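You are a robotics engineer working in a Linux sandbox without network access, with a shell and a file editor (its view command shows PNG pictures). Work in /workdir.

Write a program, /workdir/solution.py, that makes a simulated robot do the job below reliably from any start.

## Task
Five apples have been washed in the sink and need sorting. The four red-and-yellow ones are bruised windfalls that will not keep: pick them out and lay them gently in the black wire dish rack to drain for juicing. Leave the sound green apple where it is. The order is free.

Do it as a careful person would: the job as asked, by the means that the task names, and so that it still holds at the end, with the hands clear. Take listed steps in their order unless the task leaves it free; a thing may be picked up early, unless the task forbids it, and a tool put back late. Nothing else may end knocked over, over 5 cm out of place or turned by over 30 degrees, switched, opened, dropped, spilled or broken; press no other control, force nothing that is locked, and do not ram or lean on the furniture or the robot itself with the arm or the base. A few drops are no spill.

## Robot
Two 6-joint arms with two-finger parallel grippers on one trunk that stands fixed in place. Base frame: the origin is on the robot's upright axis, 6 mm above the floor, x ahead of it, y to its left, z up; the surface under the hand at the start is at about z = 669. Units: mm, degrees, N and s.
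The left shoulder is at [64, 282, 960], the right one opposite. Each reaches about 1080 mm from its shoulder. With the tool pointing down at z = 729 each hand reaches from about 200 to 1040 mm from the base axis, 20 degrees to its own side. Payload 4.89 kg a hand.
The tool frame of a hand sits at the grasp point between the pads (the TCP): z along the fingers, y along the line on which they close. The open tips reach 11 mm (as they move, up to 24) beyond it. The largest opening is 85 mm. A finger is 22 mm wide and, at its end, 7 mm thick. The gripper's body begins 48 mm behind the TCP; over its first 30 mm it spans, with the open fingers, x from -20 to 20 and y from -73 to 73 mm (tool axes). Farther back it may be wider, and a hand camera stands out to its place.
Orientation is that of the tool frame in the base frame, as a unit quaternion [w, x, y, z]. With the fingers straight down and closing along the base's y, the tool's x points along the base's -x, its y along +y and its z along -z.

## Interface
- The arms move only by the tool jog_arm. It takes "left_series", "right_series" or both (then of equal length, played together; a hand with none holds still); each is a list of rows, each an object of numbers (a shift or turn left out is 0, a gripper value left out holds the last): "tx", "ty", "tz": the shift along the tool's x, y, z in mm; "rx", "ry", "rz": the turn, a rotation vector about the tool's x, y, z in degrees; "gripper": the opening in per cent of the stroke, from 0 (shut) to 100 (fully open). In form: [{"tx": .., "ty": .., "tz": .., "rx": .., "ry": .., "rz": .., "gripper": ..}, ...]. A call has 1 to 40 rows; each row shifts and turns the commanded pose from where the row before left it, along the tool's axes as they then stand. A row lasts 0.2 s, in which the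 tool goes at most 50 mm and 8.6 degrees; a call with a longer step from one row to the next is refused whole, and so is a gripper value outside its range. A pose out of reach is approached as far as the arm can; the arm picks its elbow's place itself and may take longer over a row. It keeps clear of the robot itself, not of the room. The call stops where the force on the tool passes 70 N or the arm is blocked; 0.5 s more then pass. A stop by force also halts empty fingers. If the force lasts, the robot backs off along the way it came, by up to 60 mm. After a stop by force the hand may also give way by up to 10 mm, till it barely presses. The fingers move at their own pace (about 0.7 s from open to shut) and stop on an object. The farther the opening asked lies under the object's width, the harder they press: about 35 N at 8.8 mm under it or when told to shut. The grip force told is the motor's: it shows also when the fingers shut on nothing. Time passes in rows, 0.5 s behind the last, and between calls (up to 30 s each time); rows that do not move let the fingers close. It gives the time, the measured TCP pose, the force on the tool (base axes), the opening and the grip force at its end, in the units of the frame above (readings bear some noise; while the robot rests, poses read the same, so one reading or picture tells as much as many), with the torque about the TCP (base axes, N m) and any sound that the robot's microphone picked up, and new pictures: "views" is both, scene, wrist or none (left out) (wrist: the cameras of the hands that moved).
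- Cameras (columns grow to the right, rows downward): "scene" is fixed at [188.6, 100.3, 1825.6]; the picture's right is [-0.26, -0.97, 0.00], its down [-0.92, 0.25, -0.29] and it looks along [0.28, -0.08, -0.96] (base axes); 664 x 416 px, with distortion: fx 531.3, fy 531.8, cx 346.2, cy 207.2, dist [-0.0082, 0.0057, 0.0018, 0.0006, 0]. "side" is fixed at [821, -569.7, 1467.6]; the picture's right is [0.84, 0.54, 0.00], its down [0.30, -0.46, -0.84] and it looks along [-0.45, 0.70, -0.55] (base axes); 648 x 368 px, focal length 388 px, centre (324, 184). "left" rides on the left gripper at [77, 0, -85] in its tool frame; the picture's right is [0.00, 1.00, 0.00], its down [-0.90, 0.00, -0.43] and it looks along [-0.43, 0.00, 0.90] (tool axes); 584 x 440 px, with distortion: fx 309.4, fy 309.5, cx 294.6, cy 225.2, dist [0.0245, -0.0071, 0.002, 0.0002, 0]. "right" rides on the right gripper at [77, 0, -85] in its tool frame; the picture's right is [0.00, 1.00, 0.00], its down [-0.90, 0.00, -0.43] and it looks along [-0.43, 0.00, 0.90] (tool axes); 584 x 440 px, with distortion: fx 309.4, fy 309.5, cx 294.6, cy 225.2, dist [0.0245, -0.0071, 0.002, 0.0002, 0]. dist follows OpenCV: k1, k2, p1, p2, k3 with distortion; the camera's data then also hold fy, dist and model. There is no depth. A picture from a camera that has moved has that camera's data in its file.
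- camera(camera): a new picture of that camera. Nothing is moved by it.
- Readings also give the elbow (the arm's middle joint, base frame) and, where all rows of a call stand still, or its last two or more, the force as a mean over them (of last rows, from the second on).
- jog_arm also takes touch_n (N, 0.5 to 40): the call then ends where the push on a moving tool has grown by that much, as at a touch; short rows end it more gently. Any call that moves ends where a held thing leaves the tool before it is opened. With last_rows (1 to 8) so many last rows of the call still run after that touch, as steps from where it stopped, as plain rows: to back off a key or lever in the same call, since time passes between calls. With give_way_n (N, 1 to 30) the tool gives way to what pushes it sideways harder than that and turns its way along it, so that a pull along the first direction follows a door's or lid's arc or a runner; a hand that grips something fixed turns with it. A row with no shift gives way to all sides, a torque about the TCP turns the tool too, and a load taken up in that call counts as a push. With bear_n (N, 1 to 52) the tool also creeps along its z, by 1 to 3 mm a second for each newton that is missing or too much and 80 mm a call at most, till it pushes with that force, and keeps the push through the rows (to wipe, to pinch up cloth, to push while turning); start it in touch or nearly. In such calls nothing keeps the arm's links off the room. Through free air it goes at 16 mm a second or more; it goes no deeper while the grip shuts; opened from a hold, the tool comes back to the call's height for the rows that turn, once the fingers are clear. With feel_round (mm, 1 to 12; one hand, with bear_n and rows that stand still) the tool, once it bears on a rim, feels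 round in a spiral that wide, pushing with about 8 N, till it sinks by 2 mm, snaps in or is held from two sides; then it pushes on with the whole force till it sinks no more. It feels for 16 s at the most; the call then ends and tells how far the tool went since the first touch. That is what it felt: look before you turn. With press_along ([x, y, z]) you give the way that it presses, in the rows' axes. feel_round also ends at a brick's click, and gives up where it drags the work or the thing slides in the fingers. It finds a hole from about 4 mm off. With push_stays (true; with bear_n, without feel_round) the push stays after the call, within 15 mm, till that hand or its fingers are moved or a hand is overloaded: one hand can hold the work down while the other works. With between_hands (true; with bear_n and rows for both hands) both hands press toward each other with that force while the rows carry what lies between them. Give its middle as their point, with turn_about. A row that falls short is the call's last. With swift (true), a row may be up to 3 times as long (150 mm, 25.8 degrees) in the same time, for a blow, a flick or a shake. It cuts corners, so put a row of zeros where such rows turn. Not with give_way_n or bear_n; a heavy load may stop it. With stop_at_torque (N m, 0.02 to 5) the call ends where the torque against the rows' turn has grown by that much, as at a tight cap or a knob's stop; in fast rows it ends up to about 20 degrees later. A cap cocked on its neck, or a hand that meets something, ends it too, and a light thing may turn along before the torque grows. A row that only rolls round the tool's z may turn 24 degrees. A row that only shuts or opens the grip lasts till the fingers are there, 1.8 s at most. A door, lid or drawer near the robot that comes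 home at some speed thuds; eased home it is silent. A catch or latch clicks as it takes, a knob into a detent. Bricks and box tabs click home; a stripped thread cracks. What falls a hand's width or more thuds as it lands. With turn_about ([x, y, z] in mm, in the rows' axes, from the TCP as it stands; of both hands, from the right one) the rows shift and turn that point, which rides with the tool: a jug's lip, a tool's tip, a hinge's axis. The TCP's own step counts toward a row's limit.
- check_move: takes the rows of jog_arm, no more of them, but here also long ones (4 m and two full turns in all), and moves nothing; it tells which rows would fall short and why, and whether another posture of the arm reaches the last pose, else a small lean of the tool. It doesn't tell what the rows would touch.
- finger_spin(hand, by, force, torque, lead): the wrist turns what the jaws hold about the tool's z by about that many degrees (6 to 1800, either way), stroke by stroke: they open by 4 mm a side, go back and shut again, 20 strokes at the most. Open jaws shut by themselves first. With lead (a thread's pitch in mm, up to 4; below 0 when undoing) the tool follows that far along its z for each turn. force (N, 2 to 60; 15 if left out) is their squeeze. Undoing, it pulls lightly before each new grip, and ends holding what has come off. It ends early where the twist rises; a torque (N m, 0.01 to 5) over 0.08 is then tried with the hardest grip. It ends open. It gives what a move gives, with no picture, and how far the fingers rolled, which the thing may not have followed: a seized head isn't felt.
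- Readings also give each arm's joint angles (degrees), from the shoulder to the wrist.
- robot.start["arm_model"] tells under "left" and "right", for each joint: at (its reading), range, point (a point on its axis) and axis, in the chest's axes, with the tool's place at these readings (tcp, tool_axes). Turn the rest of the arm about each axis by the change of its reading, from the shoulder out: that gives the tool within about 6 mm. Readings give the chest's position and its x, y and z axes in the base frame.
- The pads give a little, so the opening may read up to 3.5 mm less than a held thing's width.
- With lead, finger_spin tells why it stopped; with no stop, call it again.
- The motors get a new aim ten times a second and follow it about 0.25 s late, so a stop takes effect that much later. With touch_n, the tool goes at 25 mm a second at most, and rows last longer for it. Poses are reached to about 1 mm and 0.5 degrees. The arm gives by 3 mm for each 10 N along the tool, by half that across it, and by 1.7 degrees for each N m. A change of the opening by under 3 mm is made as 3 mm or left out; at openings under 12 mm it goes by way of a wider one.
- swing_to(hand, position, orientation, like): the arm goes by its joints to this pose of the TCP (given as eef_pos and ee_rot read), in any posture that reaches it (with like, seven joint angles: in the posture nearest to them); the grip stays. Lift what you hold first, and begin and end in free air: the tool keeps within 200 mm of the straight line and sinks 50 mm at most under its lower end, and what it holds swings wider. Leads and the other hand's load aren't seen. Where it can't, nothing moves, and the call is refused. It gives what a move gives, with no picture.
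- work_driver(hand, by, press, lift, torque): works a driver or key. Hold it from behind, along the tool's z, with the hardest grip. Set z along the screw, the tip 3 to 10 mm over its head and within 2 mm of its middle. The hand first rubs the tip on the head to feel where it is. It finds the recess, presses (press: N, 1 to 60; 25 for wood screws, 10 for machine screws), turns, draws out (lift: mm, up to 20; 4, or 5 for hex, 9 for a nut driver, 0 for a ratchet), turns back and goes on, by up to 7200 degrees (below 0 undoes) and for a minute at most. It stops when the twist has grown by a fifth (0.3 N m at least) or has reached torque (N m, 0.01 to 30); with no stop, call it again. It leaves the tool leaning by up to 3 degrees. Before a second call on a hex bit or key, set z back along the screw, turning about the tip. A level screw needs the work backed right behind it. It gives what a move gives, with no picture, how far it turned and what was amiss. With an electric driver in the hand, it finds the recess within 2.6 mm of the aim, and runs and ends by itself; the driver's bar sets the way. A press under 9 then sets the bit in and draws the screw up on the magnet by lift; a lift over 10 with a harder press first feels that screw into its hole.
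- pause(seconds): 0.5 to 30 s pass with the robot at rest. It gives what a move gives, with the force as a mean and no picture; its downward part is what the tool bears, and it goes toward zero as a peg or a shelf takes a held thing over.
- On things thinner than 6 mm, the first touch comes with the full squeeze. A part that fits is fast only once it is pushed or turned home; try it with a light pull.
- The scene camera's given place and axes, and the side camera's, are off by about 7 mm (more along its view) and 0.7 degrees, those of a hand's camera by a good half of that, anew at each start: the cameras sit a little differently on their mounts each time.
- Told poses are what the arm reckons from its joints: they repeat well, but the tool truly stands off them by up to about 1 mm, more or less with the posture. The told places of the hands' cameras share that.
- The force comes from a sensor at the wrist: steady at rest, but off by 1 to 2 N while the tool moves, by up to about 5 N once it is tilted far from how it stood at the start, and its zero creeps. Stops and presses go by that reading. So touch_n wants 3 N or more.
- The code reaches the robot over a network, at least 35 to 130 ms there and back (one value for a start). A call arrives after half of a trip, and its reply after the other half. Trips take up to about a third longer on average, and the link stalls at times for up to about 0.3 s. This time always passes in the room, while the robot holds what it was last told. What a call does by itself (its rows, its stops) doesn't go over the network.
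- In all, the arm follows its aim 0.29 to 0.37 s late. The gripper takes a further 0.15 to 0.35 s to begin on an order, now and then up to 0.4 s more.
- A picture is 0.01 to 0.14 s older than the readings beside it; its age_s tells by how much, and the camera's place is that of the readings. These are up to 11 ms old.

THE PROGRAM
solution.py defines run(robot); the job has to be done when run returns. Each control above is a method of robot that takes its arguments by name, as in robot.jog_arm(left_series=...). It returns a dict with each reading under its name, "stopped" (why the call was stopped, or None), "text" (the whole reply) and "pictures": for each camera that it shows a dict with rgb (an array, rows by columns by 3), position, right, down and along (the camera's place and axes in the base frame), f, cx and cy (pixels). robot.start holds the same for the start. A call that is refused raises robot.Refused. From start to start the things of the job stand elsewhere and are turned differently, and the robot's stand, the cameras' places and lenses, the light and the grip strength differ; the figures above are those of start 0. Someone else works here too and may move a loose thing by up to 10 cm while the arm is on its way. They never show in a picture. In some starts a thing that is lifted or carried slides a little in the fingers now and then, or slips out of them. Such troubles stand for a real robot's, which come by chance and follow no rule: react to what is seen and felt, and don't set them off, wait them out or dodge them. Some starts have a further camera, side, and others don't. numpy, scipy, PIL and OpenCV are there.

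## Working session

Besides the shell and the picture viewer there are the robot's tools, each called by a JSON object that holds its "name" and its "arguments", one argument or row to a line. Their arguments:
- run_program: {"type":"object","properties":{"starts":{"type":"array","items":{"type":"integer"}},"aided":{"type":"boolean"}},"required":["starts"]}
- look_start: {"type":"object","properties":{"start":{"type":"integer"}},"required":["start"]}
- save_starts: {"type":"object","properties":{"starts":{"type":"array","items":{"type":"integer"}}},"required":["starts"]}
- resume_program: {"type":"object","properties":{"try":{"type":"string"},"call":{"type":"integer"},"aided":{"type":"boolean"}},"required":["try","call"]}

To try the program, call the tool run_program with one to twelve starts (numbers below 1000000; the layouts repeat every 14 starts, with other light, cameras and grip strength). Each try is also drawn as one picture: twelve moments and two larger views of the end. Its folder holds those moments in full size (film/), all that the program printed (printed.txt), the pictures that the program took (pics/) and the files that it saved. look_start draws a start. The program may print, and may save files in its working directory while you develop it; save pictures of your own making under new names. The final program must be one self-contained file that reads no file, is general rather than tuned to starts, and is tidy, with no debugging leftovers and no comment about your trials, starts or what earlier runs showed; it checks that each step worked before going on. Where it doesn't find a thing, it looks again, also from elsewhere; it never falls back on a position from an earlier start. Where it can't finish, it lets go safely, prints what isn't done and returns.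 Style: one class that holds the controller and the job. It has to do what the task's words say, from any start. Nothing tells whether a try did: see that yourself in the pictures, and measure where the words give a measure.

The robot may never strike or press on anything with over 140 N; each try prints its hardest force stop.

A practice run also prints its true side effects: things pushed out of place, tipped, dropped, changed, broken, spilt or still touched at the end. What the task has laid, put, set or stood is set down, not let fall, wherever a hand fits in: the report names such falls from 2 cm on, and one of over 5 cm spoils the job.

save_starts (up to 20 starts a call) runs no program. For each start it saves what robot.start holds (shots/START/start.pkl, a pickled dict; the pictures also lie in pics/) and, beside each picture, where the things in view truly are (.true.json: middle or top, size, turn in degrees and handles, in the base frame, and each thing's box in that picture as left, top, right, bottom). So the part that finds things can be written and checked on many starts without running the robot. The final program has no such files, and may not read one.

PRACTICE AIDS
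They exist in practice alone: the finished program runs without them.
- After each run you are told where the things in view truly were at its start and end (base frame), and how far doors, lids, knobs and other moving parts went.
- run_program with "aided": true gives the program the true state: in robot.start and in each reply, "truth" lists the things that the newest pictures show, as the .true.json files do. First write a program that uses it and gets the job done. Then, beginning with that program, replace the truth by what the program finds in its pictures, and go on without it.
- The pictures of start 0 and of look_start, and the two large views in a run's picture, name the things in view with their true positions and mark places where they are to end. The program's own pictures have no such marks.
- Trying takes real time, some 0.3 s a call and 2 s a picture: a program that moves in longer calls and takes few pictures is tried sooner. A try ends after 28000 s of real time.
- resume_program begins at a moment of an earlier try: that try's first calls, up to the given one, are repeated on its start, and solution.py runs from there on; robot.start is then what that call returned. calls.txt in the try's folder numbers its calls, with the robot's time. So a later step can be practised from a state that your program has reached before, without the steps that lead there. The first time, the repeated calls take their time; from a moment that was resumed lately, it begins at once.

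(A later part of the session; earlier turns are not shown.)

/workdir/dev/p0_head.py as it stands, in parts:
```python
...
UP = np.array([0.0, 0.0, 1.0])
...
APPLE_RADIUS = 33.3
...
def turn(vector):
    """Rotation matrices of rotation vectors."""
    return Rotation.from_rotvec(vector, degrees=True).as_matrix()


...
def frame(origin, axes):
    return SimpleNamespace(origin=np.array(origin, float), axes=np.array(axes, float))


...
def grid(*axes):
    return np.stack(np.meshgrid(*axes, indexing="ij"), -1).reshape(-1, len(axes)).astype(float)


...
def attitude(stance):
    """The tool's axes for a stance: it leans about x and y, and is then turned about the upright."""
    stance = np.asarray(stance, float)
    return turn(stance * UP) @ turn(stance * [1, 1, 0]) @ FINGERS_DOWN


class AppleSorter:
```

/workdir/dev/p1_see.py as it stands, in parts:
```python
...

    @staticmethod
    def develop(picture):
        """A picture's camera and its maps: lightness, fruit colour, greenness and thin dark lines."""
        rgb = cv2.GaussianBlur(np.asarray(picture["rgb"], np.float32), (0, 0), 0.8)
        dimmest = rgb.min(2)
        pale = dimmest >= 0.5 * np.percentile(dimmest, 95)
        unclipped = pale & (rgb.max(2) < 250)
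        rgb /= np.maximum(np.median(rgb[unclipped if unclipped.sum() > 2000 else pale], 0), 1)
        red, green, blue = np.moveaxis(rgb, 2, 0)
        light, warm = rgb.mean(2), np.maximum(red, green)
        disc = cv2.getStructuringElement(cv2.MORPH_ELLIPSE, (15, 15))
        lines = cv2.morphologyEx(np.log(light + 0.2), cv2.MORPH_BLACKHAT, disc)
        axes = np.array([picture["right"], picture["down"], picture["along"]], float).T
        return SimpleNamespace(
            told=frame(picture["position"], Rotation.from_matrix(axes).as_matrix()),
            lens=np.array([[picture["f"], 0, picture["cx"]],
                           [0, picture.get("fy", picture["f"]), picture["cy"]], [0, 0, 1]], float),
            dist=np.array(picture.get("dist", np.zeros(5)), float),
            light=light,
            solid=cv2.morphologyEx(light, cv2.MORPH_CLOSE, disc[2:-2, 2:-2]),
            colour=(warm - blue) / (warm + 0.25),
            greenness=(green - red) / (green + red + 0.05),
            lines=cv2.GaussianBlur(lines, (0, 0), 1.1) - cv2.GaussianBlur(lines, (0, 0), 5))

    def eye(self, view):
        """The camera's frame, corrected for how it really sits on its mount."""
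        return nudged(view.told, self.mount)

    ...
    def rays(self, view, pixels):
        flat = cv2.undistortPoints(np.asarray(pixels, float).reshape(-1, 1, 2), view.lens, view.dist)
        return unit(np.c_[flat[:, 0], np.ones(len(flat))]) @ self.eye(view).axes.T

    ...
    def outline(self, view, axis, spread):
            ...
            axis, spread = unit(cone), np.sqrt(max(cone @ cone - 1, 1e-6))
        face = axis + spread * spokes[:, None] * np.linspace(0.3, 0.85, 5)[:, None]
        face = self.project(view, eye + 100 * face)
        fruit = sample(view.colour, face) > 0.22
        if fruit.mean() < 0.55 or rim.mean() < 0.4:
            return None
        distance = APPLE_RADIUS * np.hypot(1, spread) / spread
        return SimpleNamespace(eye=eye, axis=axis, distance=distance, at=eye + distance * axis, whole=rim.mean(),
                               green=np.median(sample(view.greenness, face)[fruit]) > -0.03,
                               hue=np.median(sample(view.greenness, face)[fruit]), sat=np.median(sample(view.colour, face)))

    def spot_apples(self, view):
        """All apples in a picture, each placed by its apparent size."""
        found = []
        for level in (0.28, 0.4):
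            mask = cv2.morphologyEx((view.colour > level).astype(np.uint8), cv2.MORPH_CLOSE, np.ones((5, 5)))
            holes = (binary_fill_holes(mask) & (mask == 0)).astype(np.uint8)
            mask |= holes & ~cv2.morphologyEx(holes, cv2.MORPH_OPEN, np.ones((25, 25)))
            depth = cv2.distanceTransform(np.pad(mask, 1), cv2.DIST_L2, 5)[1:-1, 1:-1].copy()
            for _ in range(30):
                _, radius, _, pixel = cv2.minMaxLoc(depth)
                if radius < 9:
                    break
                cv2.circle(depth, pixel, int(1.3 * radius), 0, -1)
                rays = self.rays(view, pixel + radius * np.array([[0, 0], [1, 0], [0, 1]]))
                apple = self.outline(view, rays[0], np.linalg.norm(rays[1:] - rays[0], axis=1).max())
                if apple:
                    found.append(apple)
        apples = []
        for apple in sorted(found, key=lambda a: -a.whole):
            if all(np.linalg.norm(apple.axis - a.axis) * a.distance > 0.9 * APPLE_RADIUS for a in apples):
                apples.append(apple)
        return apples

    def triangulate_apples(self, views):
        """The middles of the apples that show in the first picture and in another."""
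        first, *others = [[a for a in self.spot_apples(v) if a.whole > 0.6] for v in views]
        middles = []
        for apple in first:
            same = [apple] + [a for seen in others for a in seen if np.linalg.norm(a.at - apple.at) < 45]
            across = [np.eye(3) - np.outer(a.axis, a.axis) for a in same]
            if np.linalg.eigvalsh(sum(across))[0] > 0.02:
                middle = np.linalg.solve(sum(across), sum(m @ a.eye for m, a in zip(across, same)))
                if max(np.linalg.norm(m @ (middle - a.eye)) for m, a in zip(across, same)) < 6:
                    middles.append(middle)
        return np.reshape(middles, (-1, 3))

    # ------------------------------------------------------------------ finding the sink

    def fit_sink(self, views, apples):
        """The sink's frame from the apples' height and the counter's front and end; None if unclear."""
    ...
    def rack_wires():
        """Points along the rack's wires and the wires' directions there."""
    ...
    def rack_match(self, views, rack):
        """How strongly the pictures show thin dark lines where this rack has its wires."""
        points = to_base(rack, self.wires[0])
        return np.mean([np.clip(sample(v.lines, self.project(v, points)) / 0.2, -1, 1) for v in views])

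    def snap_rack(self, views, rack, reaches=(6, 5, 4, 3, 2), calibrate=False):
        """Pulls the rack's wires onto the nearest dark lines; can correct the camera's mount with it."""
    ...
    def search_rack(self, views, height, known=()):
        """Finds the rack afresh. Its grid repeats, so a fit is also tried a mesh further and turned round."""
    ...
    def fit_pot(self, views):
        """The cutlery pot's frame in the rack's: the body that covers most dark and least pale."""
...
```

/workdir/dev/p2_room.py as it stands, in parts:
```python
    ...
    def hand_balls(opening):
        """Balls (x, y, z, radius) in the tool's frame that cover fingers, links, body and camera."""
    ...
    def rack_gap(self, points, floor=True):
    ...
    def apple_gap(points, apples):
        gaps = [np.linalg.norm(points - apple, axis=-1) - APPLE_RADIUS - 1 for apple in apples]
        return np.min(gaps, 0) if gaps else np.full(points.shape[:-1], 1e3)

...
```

```bash
cd /workdir/dev; cat > tslot2.py <<'E'
import pickle,time,sys
exec(open('p0_head.py').read()+open('p1_see.py').read()+open('p2_room.py').read())
np.set_printoptions(precision=1,suppress=True,linewidth=220)
A=AppleSorter();A.rack=frame([0,0,0],np.eye(3));A.pot=frame([-44,59,0],turn(4*UP))
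st=grid(np.arange(-20,21,10),np.arange(-20,21,10),np.arange(-180,180,10));st=st[np.hypot(st[:,0],st[:,1])<=23]
R=attitude(st);lean=np.hypot(st[:,0],st[:,1])
balls=A.hand_balls(72);H=np.einsum("nij,kj->nki",R,balls[:,:3])
for up in (0,5):
  def hs(p): return [p+H-(b+up)*R[:,None,:,2] for b in (0,12)]
  xs=np.arange(36,122,6);ys=np.arange(40,84,4)
  base={}
  for x in xs:
    for y in ys:
        p=np.array([x,y,35.5]);base[x,y]=np.minimum(np.min([(A.rack_gap(h)-balls[:,3]).min(1) for h in hs(p)],0),A.rack_gap(p,False)-APPLE_RADIUS+5)
  print(np.array([[base[x,y].reshape(-1,36).max(1).mean() for x in xs] for y in ys]))
  res=[]
  for a in base:
    if base[a].reshape(-1,36).max(1).mean()<-2: continue
    for b in base:
        d=np.hypot(a[0]-b[0],a[1]-b[1])
        if 69<d<90 and base[b].max()>2:
            p=np.r_[b,35.5]
            r=np.minimum(base[b],np.min([(A.apple_gap(h,[np.r_[a,35.5]])-balls[:,3]).min(1) for h in hs(p)],0)+2)
            m=[np.sort(v.reshape(-1,36).max(1))[-10:].mean() for v in (base[a],r)]
            res.append((min(m),*a,*b,*m))
  print(np.array(sorted(res)[::-1][:12]))
E
python tslot2.py
```

```text
[[ 2.9  2.3  3.   3.2  4.   5.3  6.   6.2  6.1  6.2  5.9  4.1  1.3 -1.3 -3.4]
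 [ 1.7  3.   2.9  4.3  5.2  6.   7.1  7.4  7.6  7.5  6.7  4.4  2.3  0.3 -2.4]
 [ 2.4  2.4  4.   4.7  6.   6.9  7.3  7.9  8.1  7.6  7.2  5.6  2.8  0.6 -0.8]
 [ 1.5  3.1  4.5  5.7  6.2  7.3  7.9  8.3  8.1  7.9  7.3  6.2  4.5  1.5 -0.5]
 [ 1.6  3.5  4.8  5.9  6.9  7.5  8.2  8.6  8.4  8.2  7.8  6.4  4.6  2.7  0.9]
 [ 1.4  2.9  4.7  6.   6.6  7.8  8.1  8.6  8.4  8.2  8.   7.   4.9  3.2  2. ]
 [-0.2  1.4  3.3  4.7  5.8  7.2  7.5  8.5  8.4  8.1  7.3  6.5  3.8  2.5  1. ]
 [-1.9 -0.4  1.5  2.4  4.6  6.1  7.3  8.   8.3  7.7  7.3  4.8  3.   0.6 -1.3]
 [-3.7 -1.8 -0.8  1.2  3.3  5.6  6.8  7.8  8.   7.5  6.8  4.1  1.2 -1.1 -3.5]
 [-5.5 -4.2 -2.5 -0.2  2.4  5.   6.3  7.2  7.4  7.   6.3  3.4  0.1 -2.7 -5.5]
 [-6.5 -5.5 -3.7 -0.5  1.3  4.1  5.5  6.   5.8  5.5  5.1  2.8 -0.5 -4.6 -7.1]]
[[  4.9  36.   48.  108.   64.    4.9   5. ]
 [  4.9  36.   48.  108.   60.    4.9   6.1]
 [  4.9  36.   48.  108.   56.    4.9   5.1]
 [  4.6 114.   60.   42.   60.    4.6   4.7]
 [  4.6  42.   60.  114.   60.    5.    4.6]
 [  4.6  42.   56.  114.   60.    6.    4.6]
 [  4.6  42.   52.  114.   60.    6.1   4.6]
 [  4.6  42.   44.  114.   60.    5.1   4.6]
 [  4.6  36.   48.  114.   60.    4.9   4.6]
 [  4.6  36.   40.  114.   60.    4.6   4.6]
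 [  4.6  36.   40.  108.   64.    4.6   5. ]
 [  4.6  36.   40.  108.   60.    4.6   6.1]]
[[ 4.2  3.9  4.6  5.5  6.2  7.1  7.5  7.5  7.4  7.3  7.3  6.5  4.2  1.4 -0.9]
 [ 3.3  4.4  4.9  6.6  7.8  8.6  9.5  9.7  9.8  9.7  9.4  7.3  5.3  2.9  0.2]
 [ 3.5  3.7  5.8  7.4  8.8 10.2 11.  11.4 11.2 11.2 10.3  8.4  5.7  3.   1.1]
 [ 2.6  4.5  6.2  7.8  9.4 10.6 11.6 12.1 10.9 10.9 10.5  9.1  7.   4.   1.6]
 [ 3.2  4.8  6.9  8.6  9.8 11.  12.1 12.4 11.8 11.6 11.   9.2  7.3  4.9  2.7]
 [ 3.3  4.6  6.8  8.6  9.3 11.2 11.9 12.3 12.  11.9 11.3  9.6  7.6  5.5  4.2]
 [ 2.   3.7  5.6  7.1  8.  10.2 11.3 12.2 11.9 11.7 10.7  9.2  6.6  4.8  3.5]
 [-0.4  1.7  3.6  4.7  6.8  8.6 11.  11.7 11.5 10.7 10.1  7.2  5.5  3.2  0.7]
 [-2.3 -0.3  1.   3.1  5.4  7.5 10.3 11.1 10.8 10.3  9.3  6.7  4.1  0.9 -1.5]
 [-4.1 -2.6 -0.9  1.7  4.1  7.   9.   9.9  8.8  8.6  8.   5.8  2.2 -0.7 -3.4]
 [-5.7 -4.1 -2.5  1.   3.4  5.8  7.   6.8  6.4  6.   6.1  4.8  1.6 -2.5 -5.5]]
[[  6.6 114.   60.   42.   60.    6.8   6.6]
 [  6.6  42.   60.  114.   60.    7.1   6.6]
 [  6.5  42.   64.  114.   60.    6.5   6.7]
 [  6.5 114.   64.   42.   60.    6.5   6.6]
 [  6.5  42.   64.  114.   64.    6.5   6.5]
 [  6.5  42.   60.  114.   64.    7.1   6.5]
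 [  6.4  42.   56.  114.   60.    7.    6.4]
 [  6.4  42.   52.  114.   60.    7.3   6.4]
 [  6.4 114.   64.   42.   64.    6.5   6.4]
 [  6.4 114.   60.   42.   64.    6.8   6.4]
 [  6.4  42.   40.  108.   64.    6.4   6.9]
 [  6.4  42.   56.  114.   64.    7.    6.4]]
```

```bash
cd /workdir/dev; cat > p0_head.py <<'E'
"""Moves the four windfall apples from the sink into the wire dish rack and leaves the green one.

Sink, rack and apples are measured by fitting their shapes to the pictures of the hand cameras.
Arm, grip and place in the rack are chosen together, for the room that they leave around hand and
arm. Lengths are in mm, angles in degrees and forces in N. A pose is six numbers: the TCP, then the
hand's stance (its lean about x and y, and its turn about the upright).
"""
from itertools import product
from types import SimpleNamespace

import cv2
import numpy as np
from scipy.ndimage import binary_fill_holes, map_coordinates
from scipy.optimize import linear_sum_assignment
from scipy.spatial.transform import Rotation

UP = np.array([0.0, 0.0, 1.0])

# The robot. VIEW_LINE is the camera's line of sight to the part of its picture clear of the fingers.
FINGERS_DOWN = np.diag([-1.0, 1.0, -1.0])
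HAND_CAMERA, VIEW_LINE = np.array([77.0, 0.0, -85.0]), np.array([-0.26, 0.0, 0.966])
UPPER_ARM, FOREARM, WRIST_SIDE, WRIST_LINK, TOOL_LENGTH = 425.0, 392.0, 134.0, 100.0, 242.0
STROKE, OPEN, SQUEEZE, RELEASE = 85.0, 80.0, 5.5, 7.0
ABOVE_ALL = 1250.0
RUN_IN = 135.0  # the hand covers this last stretch to and from an apple along its own axis

WINDFALLS = 4
APPLE_RADIUS = 33.3
APPLE_REST = 35.5  # height of an apple's middle over what it lies on

# The sink's frame: origin in the drain of the apples' basin, x to the wall, y to the drainboard.
BASIN_DEPTH = 165.0
COUNTER_FRONT, COUNTER_BACK, COUNTER_END = -272.0, 307.0, 447.0
BASIN_FLOOR, BASIN_FLARE = np.array([182.0, 137.0]), np.array([21.0, 17.0])
OTHER_FLOOR, OTHER_DRAIN = np.array([182.0, 155.0]), np.array([0.0, -372.5, 0.0])
BACK_CORNER = np.array([150.0, 280.0, BASIN_DEPTH + 105])  # kept clear for what stands behind the rack
TAP, TAP_WAY = np.array([264.0, -225.0, BASIN_DEPTH]), np.array([-0.98, -0.2, 0.0])
SPOUT_ARC = np.array([[0, 0], [0, 240], [20, 285], [60, 308], [112, 316], [165, 303], [200, 275], [232, 222]])

# The rack's frame: origin in the middle of its floor, x along it toward the plate prongs.
RACK_FLOOR, RACK_RIM, RACK_FEET = np.array([150.0, 115.0, 0.0]), np.array([170.0, 125.0, 78.0]), 21.0
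PRONG_X, PRONG_Y, PRONG_HALF, PRONG_TOP = np.arange(20.0, 141.0, 20.0), -10.0, 30.0, 39.0
POT_FOOT, POT_TOP, POT_HEIGHT = np.array([35.0, 28.0]), np.array([42.5, 35.0]), 101.0
BAY_MIDDLE, BAY_HALF = np.array([60.0, 0.0, 0.0]), np.array([72.0, 92.0])  # the part beyond the cutlery pot
BERTHS = np.array([[42.0, 57.0], [113.0, 60.0], [90.0, -64.0], [12.0, -64.0]])  # two on each side of the prongs


def turn(vector):
    """Rotation matrices of rotation vectors."""
    return Rotation.from_rotvec(vector, degrees=True).as_matrix()


def length(v):
    return np.linalg.norm(v, axis=-1)


def unit(v):
    return v / np.maximum(length(v), 1e-9)[..., None]


def frame(origin, axes):
    return SimpleNamespace(origin=np.array(origin, float), axes=np.array(axes, float))


def to_base(f, points):
    return np.asarray(points, float) @ f.axes.T + f.origin


def to_local(f, points):
    return (np.asarray(points, float) - f.origin) @ f.axes


def nudged(f, step):
    """The frame shifted by step[:3] and turned by step[3:], both in its own axes."""
    return frame(to_base(f, step[:3]), f.axes @ turn(step[3:6]))


def grid(*axes):
    return np.stack(np.meshgrid(*axes, indexing="ij"), -1).reshape(-1, len(axes)).astype(float)


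def sample(image, pixels, outside=0.0):
    return map_coordinates(image, [pixels[..., 1], pixels[..., 0]], order=1, cval=outside)


def rounded_box(xy, half, corner):
    """Signed distance to a rectangle with round corners; below 0 inside."""
    q = np.abs(xy) - half + corner
    return length(np.maximum(q, 0)) + np.minimum(q.max(-1), 0) - corner


def line_gap(points, a, b):
    """Distance to the straight piece from a to b."""
    share = ((points - a) * (b - a)).sum(-1) / ((b - a) ** 2).sum(-1)
    return length(points - a - np.clip(share, 0, 1)[..., None] * (b - a))


def attitude(stance):
    """The tool's axes. A held apple stays upright through all stances of the same lean."""
    return turn(stance * UP) @ turn(stance * [1, 1, 0]) @ FINGERS_DOWN


def shifted(poses, shift):
    return np.concatenate([poses[..., :3] + shift, poses[..., 3:]], -1)


def backed(poses, distance):
    """Poses drawn back along the tool's own axis."""
    return shifted(poses, -distance * attitude(poses[..., 3:])[..., 2])


class AppleSorter:
    """Controller and job. A step that does not work raises RuntimeError; the job then looks afresh."""

    def __init__(self, robot):
        self.robot, self.state = robot, robot.start
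        self.arms = [
            SimpleNamespace(name=name, sign=sign, mount=np.zeros(6), calibrated=False,
                            base=np.add(robot.start["chest position"], robot.start["arm_model"][name]["point"][0]),
                            rest=np.array([280.0, sign * 620.0, ABOVE_ALL, 0.0, 0.0, 0.0]))
            for name, sign in (("left", 1), ("right", -1))]
        self.arm = self.arms[0]
        self.sink = self.rack = self.pot = self.held = None
        self.apples, self.dead_ends = [], []
        self.wires = self.rack_wires()
        leans = grid(range(-30, 31, 5), range(-30, 31, 5))
        self.leans = leans[length(leans) <= 32]
        self.stances = np.array([[*lean, yaw] for lean in self.leans for yaw in range(-180, 180, 10)])

E
python - <<'E'
s=open('p1_see.py').read()
def rep(a,b):
    global s
    assert s.count(a)==1,(a,s.count(a))
    s=s.replace(a,b)
rep('''    @staticmethod
    def develop(picture):
        """A picture's camera and its maps: lightness, fruit colour, greenness and thin dark lines."""
''','''    def look(self):
        """A new picture of the working hand, as maps of lightness, fruit colour, greenness and dark lines."""
        picture = self.robot.camera(camera=self.arm.name)["pictures"][self.arm.name]
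''')
rep('''        return SimpleNamespace(
            told=''','''        return SimpleNamespace(
            arm=self.arm,
            told=''')
rep('''    def eye(self, view):''','''    @staticmethod
    def eye(view):''')
rep("nudged(view.told, self.mount)","nudged(view.told, view.arm.mount)")
rep('''> -0.03,
                               hue=np.median(sample(view.greenness, face)[fruit]), sat=np.median(sample(view.colour, face)))''','''> -0.05)''')
rep('''        """The middles of the apples that show in the first picture and in another."""
        first, *others = [[a for a in self.spot_apples(v) if a.whole > 0.6] for v in views]
''','''        """The middles of the apples that show in more than one picture."""
        *others, first = sorted(([a for a in self.spot_apples(v) if a.whole > 0.6] for v in views), key=len)
''')
s=s.replace("self.mount","self.arm.mount").replace("np.linalg.norm(rays[1:] - rays[0], axis=1)","length(rays[1:] - rays[0])").replace("np.linalg.norm(","length(")
rep('''    # ------------------------------------------------------------------ finding the sink
''','''    def note_apples(self, view):
        """Updates the apples from a picture and returns those seen lying somewhere.

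        An apple lies where its line of sight meets a support, if its apparent size agrees with that.
        """
        seen = []
        for apple in self.spot_apples(view):
            in_hand = to_local(self.tool(), apple.at)
            if self.held and length(in_hand) < 45:
                self.note_slide(in_hand)
                continue
            scales = np.linspace(0.82, 1.14, 321)
            line = apple.eye + np.outer(scales * apple.distance, apple.axis)
            miss = np.abs(self.altitude(line)) + 20 * np.abs(scales - 1)
            apple.at = line[miss.argmin()]
            in_basin = to_local(self.sink, apple.at)[2] < BASIN_DEPTH
            if miss.min() < 6 and apple.whole > (0.45 if in_basin else 0.6):
                seen.append(apple)
        for apple in seen:
            others = [a for a in self.apples if length(a.at - apple.at) > 1.5 * APPLE_RADIUS]
            if apple.whole > 0.7 or len(others) == len(self.apples):
                self.apples = others + [apple]
        return seen

    def note_slide(self, in_hand):
        """Moves the held apple's middle by as much as it has shifted since its last picture."""
        if self.held.seen is not None:
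            self.held.middle = self.held.middle + in_hand - self.held.seen
        self.held.seen = in_hand

    # ------------------------------------------------------------------ finding the sink
''')
open('p1_see.py','w').write(s.rstrip('\n')+'\n\n')
E
cat > p2_room.py <<'E'
    # ------------------------------------------------------------------ room for hand and arm

    @staticmethod
    def hand_balls(opening, laden):
        """Balls (x, y, z, radius) in the tool's frame that cover its load, fingers, links, camera and body."""
        y = opening / 2
        tip = np.sqrt(57 ** 2 - (y - 4) ** 2) - 31.5
        half = [(x, y + 6, tip - back, 6.5) for x in (-5.5, 5.5) for back in (5, 16, 27, 38)]
        half += [(x, y + 5, tip - 45, 8) for x in (-12, 12)]
        half += [(x, *joint, 10) for x in (-9, 9) for joint in np.linspace([y + 21, tip - 54], [60, -87], 3)]
        half += [(0, 20, -70, 22), (0, 12, -90, 30), (-48, 8, -91, 13), (-48, 8, -116, 13)]
        middle = [(0, 0, 0, APPLE_RADIUS - 4)] if laden else []
        middle += [(85, 0, -102, 22), (55, 0, -120, 14)] + [(0, 0, z, 40) for z in range(-125, -251, -25)]
        return np.r_[half, np.array(half) * [1, -1, 1, 1], middle]

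    @staticmethod
    def arm_shape(arm, poses):
        """For each pose: the arm's joints in the room, the hand's roll, and whether the arm gets there."""
        axes = attitude(poses[:, 3:])
        wrist = poses[:, :3] - TOOL_LENGTH * axes[:, :, 2]
        offset = wrist - arm.base
        heading = np.arctan2(offset[:, 1], offset[:, 0]) + arm.sign * np.arcsin(
            WRIST_SIDE / np.maximum(length(offset[:, :2]), WRIST_SIDE))
        left = np.c_[-np.sin(heading), np.cos(heading), 0 * heading]
        side, link = arm.sign * left, unit(np.cross(axes[:, :, 2], left))
        shoulder = arm.base - WRIST_SIDE * side
        knuckle = wrist - WRIST_LINK * link
        span, out = length(knuckle - shoulder), unit(knuckle - shoulder)
        along = np.minimum((span ** 2 + UPPER_ARM ** 2 - FOREARM ** 2) / (2 * span), UPPER_ARM)[:, None]
        elbow = shoulder + along * out + np.sqrt(UPPER_ARM ** 2 - along ** 2) * np.cross(out, left)
        roll = np.degrees(np.arctan2(-(axes[:, :, 1] * link).sum(1), -(axes[:, :, 0] * link).sum(1)))
        reaches = (span > 160) & (span < UPPER_ARM + FOREARM - 12) & (np.abs(roll) < 160)
        return SimpleNamespace(axes=axes, wrist=wrist, link=link, knuckle=knuckle, side=side, shoulder=shoulder,
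                               elbow=elbow, heading=np.degrees(heading), roll=roll, reaches=reaches)

    @staticmethod
    def inside_basin(p):
        """For points in the sink's frame: how far they are inside a basin's walls."""
        flare = BASIN_FLARE * np.clip(p[..., 2:] / BASIN_DEPTH, 0, 1)
        return -np.minimum(rounded_box(p[..., :2], BASIN_FLOOR + flare, 48),
                           rounded_box((p - OTHER_DRAIN)[..., :2], OTHER_FLOOR + flare, 48))

    def in_rack(self, points):
        p = to_local(self.rack, points)
        return (rounded_box(p[..., :2], RACK_FLOOR[:2], 0) < 0) & (p[..., 2] > 0)

    def in_bay(self, points):
        return self.in_rack(points) & (rounded_box((to_local(self.rack, points) - BAY_MIDDLE)[..., :2], BAY_HALF, 0) < 0)

    def altitude(self, middles):
        """How far apples would have to sink to lie in the rack, on the counter or in a basin."""
        p = to_local(self.sink, middles)
        x, y, z = np.moveaxis(p, -1, 0)
        height = np.where(self.inside_basin(p) > 0, z, z - BASIN_DEPTH)
        height = np.where((x > COUNTER_FRONT) & (x < COUNTER_BACK) & (y < COUNTER_END), height, 1e3)
        return np.where(self.in_rack(middles), to_local(self.rack, middles)[..., 2], height) - APPLE_REST

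    def sink_gap(self, points):
        p = to_local(self.sink, points)
        wall, above = self.inside_basin(p), p[..., 2] - BASIN_DEPTH
        gap = np.where(above > 0, np.hypot(np.maximum(wall, 0), above), np.minimum(wall, p[..., 2]))
        corner = length(np.maximum((BACK_CORNER - p) * [1, 1, -1], 0))
        return np.min([gap, corner, COUNTER_BACK - p[..., 0]], 0)

    def tap_gap(self, points):
        arc = to_base(self.sink, TAP + SPOUT_ARC @ [TAP_WAY, UP])
        return np.min([line_gap(points, a, b) for a, b in zip(arc, arc[1:])], 0) - 20

    def rack_gap(self, points):
        p = to_local(self.rack, points)
        x, y, z = np.moveaxis(p, -1, 0)
        half = (RACK_FLOOR + (RACK_RIM - RACK_FLOOR) * np.clip(p[..., 2:] / RACK_RIM[2], 0, 1))[..., :2]
        outside = rounded_box(p[..., :2], half, 10)
        walls = np.hypot(outside, z - np.clip(z, 0, RACK_RIM[2])) - 3
        floor = np.hypot(np.maximum(outside, 0), z) - 1.5
        flank = line_gap(np.stack([np.abs(y - PRONG_Y), z], -1), np.array([0, PRONG_TOP]), np.array([PRONG_HALF, 0]))
        prongs = np.hypot(flank, x - np.clip(x, PRONG_X[0], PRONG_X[-1])) - 1.5
        q = to_local(self.pot, p)
        half = POT_FOOT + (POT_TOP - POT_FOOT) * np.clip(q[..., 2:] / POT_HEIGHT, 0, 1)
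        pot = np.hypot(np.maximum(rounded_box(q[..., :2], half, 12), 0), z - np.clip(z, 0, POT_HEIGHT)) - 4
        return np.min([walls, floor, prongs, pot], 0)

    @staticmethod
    def apple_gap(points, middles):
        gaps = [length(points - middle) - APPLE_RADIUS for middle in middles]
        return np.min(gaps, 0) if gaps else np.full(points.shape[:-1], 1e3)

    def room(self, arm, poses, opening, apples, laden=False):
        """For each pose: the least gap that hand and arm leave to anything; -100 if out of reach."""
        balls, shape = self.hand_balls(opening, laden), self.arm_shape(arm, poses)
        other = next(self.arm_shape(a, a.rest[None]) for a in self.arms if a is not arm)
        hand = poses[:, None, :3] + np.einsum("nij,kj->nki", shape.axes, balls[:, :3])
        links = np.stack([shape.wrist - d * shape.link for d in (0, 40, 80, 120)]
                         + [shape.knuckle + d * shape.side for d in (40, 80, 120, 160)]
                         + [shape.knuckle + 130 * shape.side + s * (shape.elbow - shape.knuckle)
                            for s in (-0.1, 0.1, 0.2, 0.3)], 1)
        points, radii = np.concatenate([hand, links], 1), np.r_[balls[:, 3], np.full(links.shape[1], 56.0)]
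        bulky = radii > 20
        gaps = [self.sink_gap(points) - radii, self.rack_gap(points) - radii, self.apple_gap(points, apples) - radii,
                self.tap_gap(points[:, bulky]) - radii[bulky],
                line_gap(points[:, bulky], other.shoulder, other.elbow) - 90 - radii[bulky],
                line_gap(hand, shape.shoulder[:, None], shape.elbow[:, None]) - 85 - balls[:, 3]]
        return np.where(shape.reaches, np.concatenate(gaps, 1).min(1), -100.0)

    # ------------------------------------------------------------------ planning

    def other_apples(self, middle=None):
        """The middles of the lying apples, but for the one at this place."""
        return [a.at for a in self.apples if middle is None or length(a.at - middle) > APPLE_RADIUS]

    def strain(self, arm, poses, opening, apples):
        """For each pose: a cost that grows as the way in to it gets tight; BARRED if there is no way."""
        cost = 0.04 * length(poses[:, 3:5]) + (self.arm_shape(arm, poses).roll / 200) ** 2
        for failed in self.dead_ends:
            twist = (poses[:, 3:] - failed[3:] + 180) % 360 - 180
            cost += 15 * (length(poses[:, :3] - failed[:3]) < 20) * np.exp(-(length(twist) / 30) ** 2)
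        for back in (0, 15, 40, 70, 100, RUN_IN):
            live = np.flatnonzero(cost < BARRED)
            if live.size:
                room = self.room(arm, backed(poses[live], back), opening, apples, laden=back > 0)
                cost[live] += np.where(room > -2, 10 * np.exp(-room / 4) + np.exp(-room / 15), BARRED)
        return np.minimum(cost, BARRED)

    def poses_around(self, middle, in_hand=(0.0, 0.0, 0.0)):
        """One pose for each stance, with a point of the tool's frame at the given place."""
        return np.c_[middle - attitude(self.stances) @ in_hand, self.stances]

    def off_berth(self, points):
        return length(to_local(self.rack, points)[..., None, :2] - BERTHS).min(-1)

    def free_spots(self, count, apples):
        """Up to so many places in the rack that are clear of these apples and of each other."""
        places = to_base(self.rack, grid(range(-114, 115), range(-80, 81), [APPLE_REST]))
        places = places[self.rack_gap(places + 6 * UP) > APPLE_RADIUS + 4]
        places = places[np.argsort(self.off_berth(places) + 1e3 * ~self.in_bay(places))]
        spots = []
        for _ in range(count):
            places = places[self.apple_gap(places, apples + spots) > APPLE_RADIUS + 3]
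            spots += list(places[:1])
        return spots

    def open_work(self):
        """The windfalls to move and the places for them; one that lies awkwardly in the rack is laid anew."""
        windfalls = sorted((a.at for a in self.apples if not a.green),
                           key=lambda at: (self.in_rack(at), self.in_bay(at), -self.off_berth(at)))
        green = [a.at for a in self.apples if a.green]
        for count in range(sum(not self.in_bay(at) for at in windfalls), len(windfalls) + 1):
            spots = self.free_spots(count, windfalls[count:] + green)
            if sum(self.in_bay(spot) for spot in spots) == count:
                return windfalls[:count], spots
        count = sum(not self.in_rack(at) for at in windfalls)
        return windfalls[:count], self.free_spots(count, windfalls[count:] + green)

    def plan(self, windfalls, spots):
        """Pairs the windfalls with places, arms and stances, and returns the transfer to make next."""
        tilt = 0.3 * length(self.leans[:, None] - self.leans)

        def best_by_lean(arm, middle, opening, apples):
            poses = self.poses_around(middle)
            cost = self.strain(arm, poses, opening, apples).reshape(len(self.leans), -1)
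            return cost.min(1), poses.reshape(*cost.shape, 6)[np.arange(len(cost)), cost.argmin(1)]

        staying = [at for at in self.other_apples() if self.apple_gap(at, windfalls) > 0]
        options = {}
        for arm in self.arms:
            grips = [best_by_lean(arm, at, OPEN, self.other_apples(at)) for at in windfalls]
            lays = [best_by_lean(arm, at, 2 * APPLE_RADIUS + RELEASE, staying) for at in spots]
            for (i, (grip_cost, grip)), (j, (lay_cost, lay)) in product(enumerate(grips), enumerate(lays)):
                cost = grip_cost[:, None] + lay_cost + tilt + (arm is not self.arm)
                a, b = np.unravel_index(cost.argmin(), cost.shape)
                if (i, j) not in options or cost[a, b] < options[i, j].cost:
                    options[i, j] = SimpleNamespace(cost=cost[a, b], arm=arm, grip=grip[a], lay=lay[b])
        table = np.reshape([option.cost for option in options.values()], (len(windfalls), len(spots)))
        chosen = [options[pair] for pair in zip(*linear_sum_assignment(np.minimum(table, BARRED)))
                  if options[pair].cost < BARRED]
        if not chosen:
            raise RuntimeError("there is no room to take a windfall to the rack")
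        return min(chosen, key=lambda o: (not self.in_rack(o.grip[:3]), o.arm is not self.arm, o.cost))

    def plan_lay(self, wanted):
        """The best pose to lay the held apple down, upright and near the wanted pose if that is still good."""
        apples = self.other_apples()
        spots = self.free_spots(WINDFALLS, apples)
        if spots:
            poses = np.concatenate([self.poses_around(spot, self.held.middle) for spot in spots])
            cost = (self.strain(self.arm, poses, self.reading("grip_width") + RELEASE, apples)
                    + 0.3 * length(poses[:, 3:5] - self.held.grip[3:5]) + 0.05 * length(poses[:, :3] - wanted[:3])
                    + 0.5 * (poses[:, 5] != wanted[5]) + 30 * ~self.in_bay(poses[:, :3]))
            if cost.min() < BARRED:
                return poses[cost.argmin()]
        raise RuntimeError("the hand finds no room in the rack")

E
cat > p3_move.py <<'E'
    # ------------------------------------------------------------------ moving

    def reading(self, name):
        return self.state[f"{self.arm.name}_{name}"]

    def tool(self):
        return frame(self.reading("eef_pos"), Rotation.from_quat(np.roll(self.reading("ee_rot"), -1)).as_matrix())

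    def pose(self):
        tool = self.tool()
        *_, z, w = Rotation.from_matrix(tool.axes @ FINGERS_DOWN).as_quat()
        yaw = np.degrees(2 * np.arctan2(z, w))
        lean = Rotation.from_matrix(turn(-yaw * UP) @ tool.axes @ FINGERS_DOWN).as_rotvec(degrees=True)
        return np.r_[tool.origin, lean[:2], yaw]

    def holding(self):
        return self.reading("grip_force") > 3 and 1.4 * APPLE_RADIUS < self.reading("grip_width") < OPEN - 2

    def jog(self, rows, **options):
        try:
            self.state = self.robot.jog_arm(**{f"{self.arm.name}_series": rows}, **options)
        except self.robot.Refused as refusal:
            raise RuntimeError(f"a move was refused ({refusal})") from refusal

    def set_opening(self, width):
        self.jog([{"gripper": float(np.clip(100 * width / STROKE, 0, 100))}])

    def trace(self, corners, step):
        """Poses a row apart from the hand through the corners, with a rest at each; the wrist never winds up."""
        corners = np.array([self.pose(), *corners])
        heading = self.arm_shape(self.arm, corners).heading
        corners[:, 5] = heading + (corners[:, 5] - heading + 180) % 360 - 180
        way = [corners[:1]]
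        for a, b in zip(corners, corners[1:]):
            count = int(max(length(b[:3] - a[:3]) / step, (length(b[3:5] - a[3:5]) + abs(b[5] - a[5])) / 8)) + 1
            way += [np.linspace(a, b, count + 1)[1:], [b]]
        return np.concatenate(way + [corners[-1:]])

    def follow(self, corners, step, **options):
        """Moves the hand in straight lines through the corners; tells whether it got to the last."""
        way = self.trace(corners, step)
        axes = attitude(way[:, 3:])
        shifts = np.einsum("ni,nij->nj", np.diff(way[:, :3], axis=0), axes[:-1])
        turns = Rotation.from_matrix(axes[:-1].transpose(0, 2, 1) @ axes[1:]).as_rotvec(degrees=True)
        rows = [dict(zip(("tx", "ty", "tz", "rx", "ry", "rz"), row)) for row in np.c_[shifts, turns].round(4).tolist()]
        for first in range(0, len(rows), 40):
            self.jog(rows[first:first + 40], **options)
            if self.state["stopped"]:
                return False
        return length(self.tool().origin - way[-1, :3]) < 5

    def travel(self, goal):
        """Takes the hand through free air to a pose, by the simplest route that leaves room."""
        start = self.pose()
        opening, apples = self.reading("grip_width"), self.other_apples()
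        ends = self.room(self.arm, np.array([start, goal]), opening, apples, bool(self.held))
        hubs = [[], *([np.r_[to_base(self.sink, [-60, 60, 0]), p[3:]]] for p in (start, goal))]
        routes = []
        for extra, rise, sink, hub in product((0, 80, 180), (True, False), (True, False), hubs):
            height = self.rack.origin[2] + POT_HEIGHT + 65 + extra
            corners = [shifted(p, max(height - p[2], 0) * UP) for p in [start] * rise + hub + [goal] * sink] + [goal]
            room = self.room(self.arm, self.trace(corners, 15), opening, apples, bool(self.held)).min()
            routes.append((room, corners))
            if room > min(25, *ends) - 1:
                break
        room, corners = max(routes, key=lambda route: route[0])
        if room < min(3, *ends) - 1:
            raise RuntimeError("the hand finds no free route")
        if not self.follow(corners, 30 if self.held else 45):
            raise RuntimeError(f"a move ended early ({self.state['stopped']})")

    def use(self, arm):
        """Lets the working arm rest and goes on with the given one."""
        if arm is not self.arm:
            self.travel(self.arm.rest)
            self.arm = arm
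        if not arm.calibrated:
            self.measure_rack()

    # ------------------------------------------------------------------ looking round

    def look_at(self, spot, distance, lean=(0, 15), roll=None):
        """A picture of a spot, taken as nearly in the wanted stance as there is room for."""
        if roll is None:
            roll = np.clip(self.arm_shape(self.arm, self.pose()[None]).roll, -90, 90)
        poses = self.poses_around(spot, HAND_CAMERA + distance * VIEW_LINE)
        room = self.room(self.arm, poses, STROKE, [], laden=True)
        cost = length(poses[:, 3:5] - lean) + 0.2 * np.abs(self.arm_shape(self.arm, poses).roll - roll)
        best = np.argmin(cost + 5 * np.maximum(35 - room, 0))
        if room[best] > 10:
            self.travel(poses[best])
        return self.look()

    def measure_scene(self):
        """Finds sink and rack from high above, from as many places as it takes, then measures them closely."""
        views = []
        for x, y, yaw in ((450, 230, 0), (450, -70, 0), (520, 80, -60), (380, 60, 40), (540, 330, 30), (400, -160, -30)):
            if not self.follow([np.array([x, y, ABOVE_ALL - 20, 0, 12, yaw])], 45):
                continue
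            views.append(self.look())
            apples = self.triangulate_apples(views)
            self.sink = self.fit_sink(views, apples) if len(apples) >= 2 else None
            if self.sink:
                self.rack = self.search_rack(views, self.sink.origin[2] + BASIN_DEPTH + RACK_FEET)
                if self.rack_match(views, self.rack) > 0.25:
                    break
        else:
            raise RuntimeError("the sink with the apples and the rack were not both found")
        self.pot = self.fit_pot(views)
        views += self.measure_rack()
        views.append(self.look_at(self.sink.origin, 500, roll=30))
        apples = self.triangulate_apples(views)
        if len(apples) >= 2:
            self.sink = self.fit_sink(views, apples) or self.sink

    def measure_rack(self):
        """Measures rack and pot from three sides; a hand's first such round also tells how its camera sits."""
        for distance in (380, 450, 340):
            views = [self.look_at(self.rack.origin, distance, lean, roll)
                     for lean, roll in (((-10, 5), -75), ((0, 25), 0), ((10, 5), 75))]
            rack = self.search_rack(views, self.rack.origin[2], [self.rack])
            if self.rack_match(views, rack) > 0.25:
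                self.rack = self.snap_rack(views, rack, calibrate=not self.arm.calibrated)
                self.arm.calibrated = True
                self.pot = self.fit_pot(views)
                return views
        raise RuntimeError("the rack was not found again")

    def rack_stays(self, view):
        """Whether a picture shows the rack where it was; a slight shift is taken over."""
        rack = self.search_rack([view], self.rack.origin[2], [self.rack])
        corners = grid([-1, 1], [-1, 1], [0]) * RACK_FLOOR
        stays = self.rack_match([view], rack) > 0.15 and length(to_base(rack, corners) - to_base(self.rack, corners)).max() < 10
        if stays:
            self.rack = rack
        return stays

    def survey(self):
        """Finds all apples afresh: in the rack, in the basin and, while one is missing, all around."""
        view = self.look_at(to_base(self.rack, BAY_MIDDLE / 2), 380)
        views = [view] if self.rack_stays(view) else self.measure_rack()
        self.apples = []
        for view in views:
            self.note_apples(view)
        for spot, lean, roll in (([0, 0, 0], (0, 15), None), ([0, 60, 0], (20, 15), 0), ([0, 0, 0], (0, 5), -70),
                                 ([-130, 300, BASIN_DEPTH], (0, 15), 0), ([170, 280, BASIN_DEPTH], (0, 15), 0),
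                                 (OTHER_DRAIN, (0, 5), 0)):
            self.note_apples(self.look_at(to_base(self.sink, spot), 470, lean, roll))
            if sum(not a.green for a in self.apples) >= WINDFALLS and any(a.green for a in self.apples):
                break

E
cat > p4_job.py <<'E'
    # ------------------------------------------------------------------ the job

    def pick(self, grip):
        """Goes in to a windfall, looking at it twice on the way, grips it lightly and lifts it out."""
        self.set_opening(OPEN)
        self.travel(backed(grip, RUN_IN))
        for back in (55, 0):
            seen = [a.at for a in self.note_apples(self.look()) if not a.green and length(a.at - grip[:3]) < 20]
            if not seen:
                raise RuntimeError("the windfall is no longer where it was")
            grip = np.r_[seen[0], grip[3:]]
            if self.strain(self.arm, grip[None], OPEN - 4, self.other_apples(seen[0]))[0] >= BARRED:
                raise RuntimeError("the way in to the windfall is no longer free")
            lined_up = backed(grip, length(self.tool().origin - grip[:3]))
            if not self.follow([lined_up, backed(grip, back)], 5, touch_n=4):
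                self.dead_ends.append(grip)
                raise RuntimeError("the hand met something on its way in to the windfall")
        self.set_opening(2 * APPLE_RADIUS - 1)
        for _ in range(3):
            if self.reading("grip_force") < 12:
                self.set_opening(self.reading("grip_width") - SQUEEZE)
        if not self.holding():
            raise RuntimeError("the fingers closed on nothing")
        self.apples = [a for a in self.apples if length(a.at - grip[:3]) > APPLE_RADIUS]
        self.held = SimpleNamespace(grip=grip, middle=to_local(self.tool(), grip[:3]) * [1, 0, 1], seen=None)
        self.note_apples(self.look())
        if not (self.follow([backed(grip, RUN_IN)], 15) and self.holding()):
            raise RuntimeError("the windfall did not come up with the hand")

    def held_altitude(self):
        return float(self.altitude(to_base(self.tool(), self.held.middle)))

    def set_down(self, pose):
        """Lowers the held apple until its weight is borne and lets go; False if it is stopped higher up."""
        self.follow([backed(pose, 20)], 5, touch_n=4) and self.follow([backed(pose, 3)], 1.5, touch_n=3)
        if not self.holding():
            raise RuntimeError("the windfall slipped from the fingers")
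        touched = bool(self.state["stopped"])
        self.note_apples(self.look())
        if self.held_altitude() > 8:
            return False
        if not touched:
            still = [{"tz": 0.0}] * 3
            self.jog(still)
            free = self.reading("mean force")[2]
            for _ in range(9):
                self.jog([{"tz": 1.0}] + still)
                if self.state["stopped"] or self.reading("mean force")[2] > free + 1:
                    break
        self.let_go()
        return True

    def let_go(self):
        """Opens the fingers a little and draws the hand back."""
        self.set_opening(max(self.reading("grip_width"), 2 * APPLE_RADIUS - 2) + RELEASE)
        self.held = None
        self.withdraw()

    def withdraw(self):
        """Draws a hand that is down in a basin or the rack back along its axis."""
        pose = self.pose()
        way = RUN_IN - float(self.altitude(pose[:3])) / -self.tool().axes[2, 2]
        if way > 10:
            self.follow([backed(pose, min(way, 45))], 5, touch_n=10)
            self.follow([backed(pose, min(way, RUN_IN))], 20)

    def place(self, lay):
        """Carries the held apple over the rack, makes sure of the place there and lays it down."""
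        for _ in range(6):
            self.travel(backed(lay, RUN_IN))
            view = self.look()
            if not self.rack_stays(view):
                self.apples = [a for a in self.apples if not self.in_rack(a.at)]
                for view in self.measure_rack():
                    self.note_apples(view)
            else:
                self.note_apples(view)
            if not self.holding():
                raise RuntimeError("the windfall slipped from the fingers")
            lay = self.plan_lay(lay)
            self.travel(backed(lay, RUN_IN))
            if self.set_down(lay):
                return
            self.dead_ends.append(lay)
            self.withdraw()
        raise RuntimeError("the windfall could not be lowered into the rack")

    def recover(self):
        """Frees the hand after a failed step; an apple that it still holds goes back where it came from."""
        if self.held and self.holding():
            home = shifted(self.held.grip, -attitude(self.held.grip[3:]) @ self.held.middle)
            self.withdraw()
            self.travel(backed(home, RUN_IN))
            if not self.set_down(home):
                raise RuntimeError("the windfall could not be put back")
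        elif self.reading("grip_width") < OPEN - 2:
            self.let_go()
        else:
            self.withdraw()

    def sort_apples(self):
        """Moves one windfall after the other; a fresh survey after each shows what is left to do."""
        troubled = False
        for _ in range(4 * WINDFALLS):
            try:
                if troubled:
                    self.recover()
                troubled = False
                self.survey()
                windfalls, spots = self.open_work()
                if not windfalls:
                    return
                transfer = self.plan(windfalls, spots)
                self.use(transfer.arm)
                self.pick(transfer.grip)
                self.place(transfer.lay)
            except RuntimeError as trouble:
                print(f"Trying again: {trouble}.")
                troubled = True
        self.recover()
        self.survey()

    def run(self):
        try:
            for self.arm in self.arms[::-1]:
                start = self.pose()
                aside = [self.arm.rest] if self.arm is not self.arms[0] else []
                if not self.follow([shifted(start, (ABOVE_ALL - start[2]) * UP), *aside], 45):
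                    raise RuntimeError(f"the {self.arm.name} hand could not be raised")
            self.measure_scene()
            self.sort_apples()
            self.travel(self.arm.rest)
        except RuntimeError as trouble:
            print(f"Stopped: {trouble}.")
        laid = sum(not a.green and bool(self.in_rack(a.at)) for a in self.apples)
        if laid >= WINDFALLS:
            print("Done: the four windfalls lie in the dish rack.")
        else:
            print(f"Not done: {WINDFALLS - laid} of the {WINDFALLS} windfalls were not seen in the dish rack.")


def run(robot):
    AppleSorter(robot).run()
E
sed -i 's/^RUN_IN = .*/&\nBARRED = 1000.0  # the cost of a pose that there is no room for/' p0_head.py
cat p0_head.py p1_see.py p2_room.py p3_move.py p4_job.py > main.py
cat > tplan.py <<'E'
import pickle,time,sys
from main import *
np.set_printoptions(precision=0,suppress=True,linewidth=200)
rob=SimpleNamespace(start=pickle.load(open('../shots/7/start.pkl','rb')))
for s in map(int,sys.argv[1:]):
    D=pickle.load(open(f'scene{s}.pkl','rb'))
    A=AppleSorter(rob);A.__dict__.update(D);A.apples=[SimpleNamespace(at=p,green=g) for p,g in D['apples']]
    print('==',s,to_local(A.sink,A.rack.origin))
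    while True:
        t=time.time()
        w,sp=A.open_work()
        if not w: break
        try: o=A.plan(w,sp)
        except RuntimeError as e: print(e);break
        A.arm=o.arm
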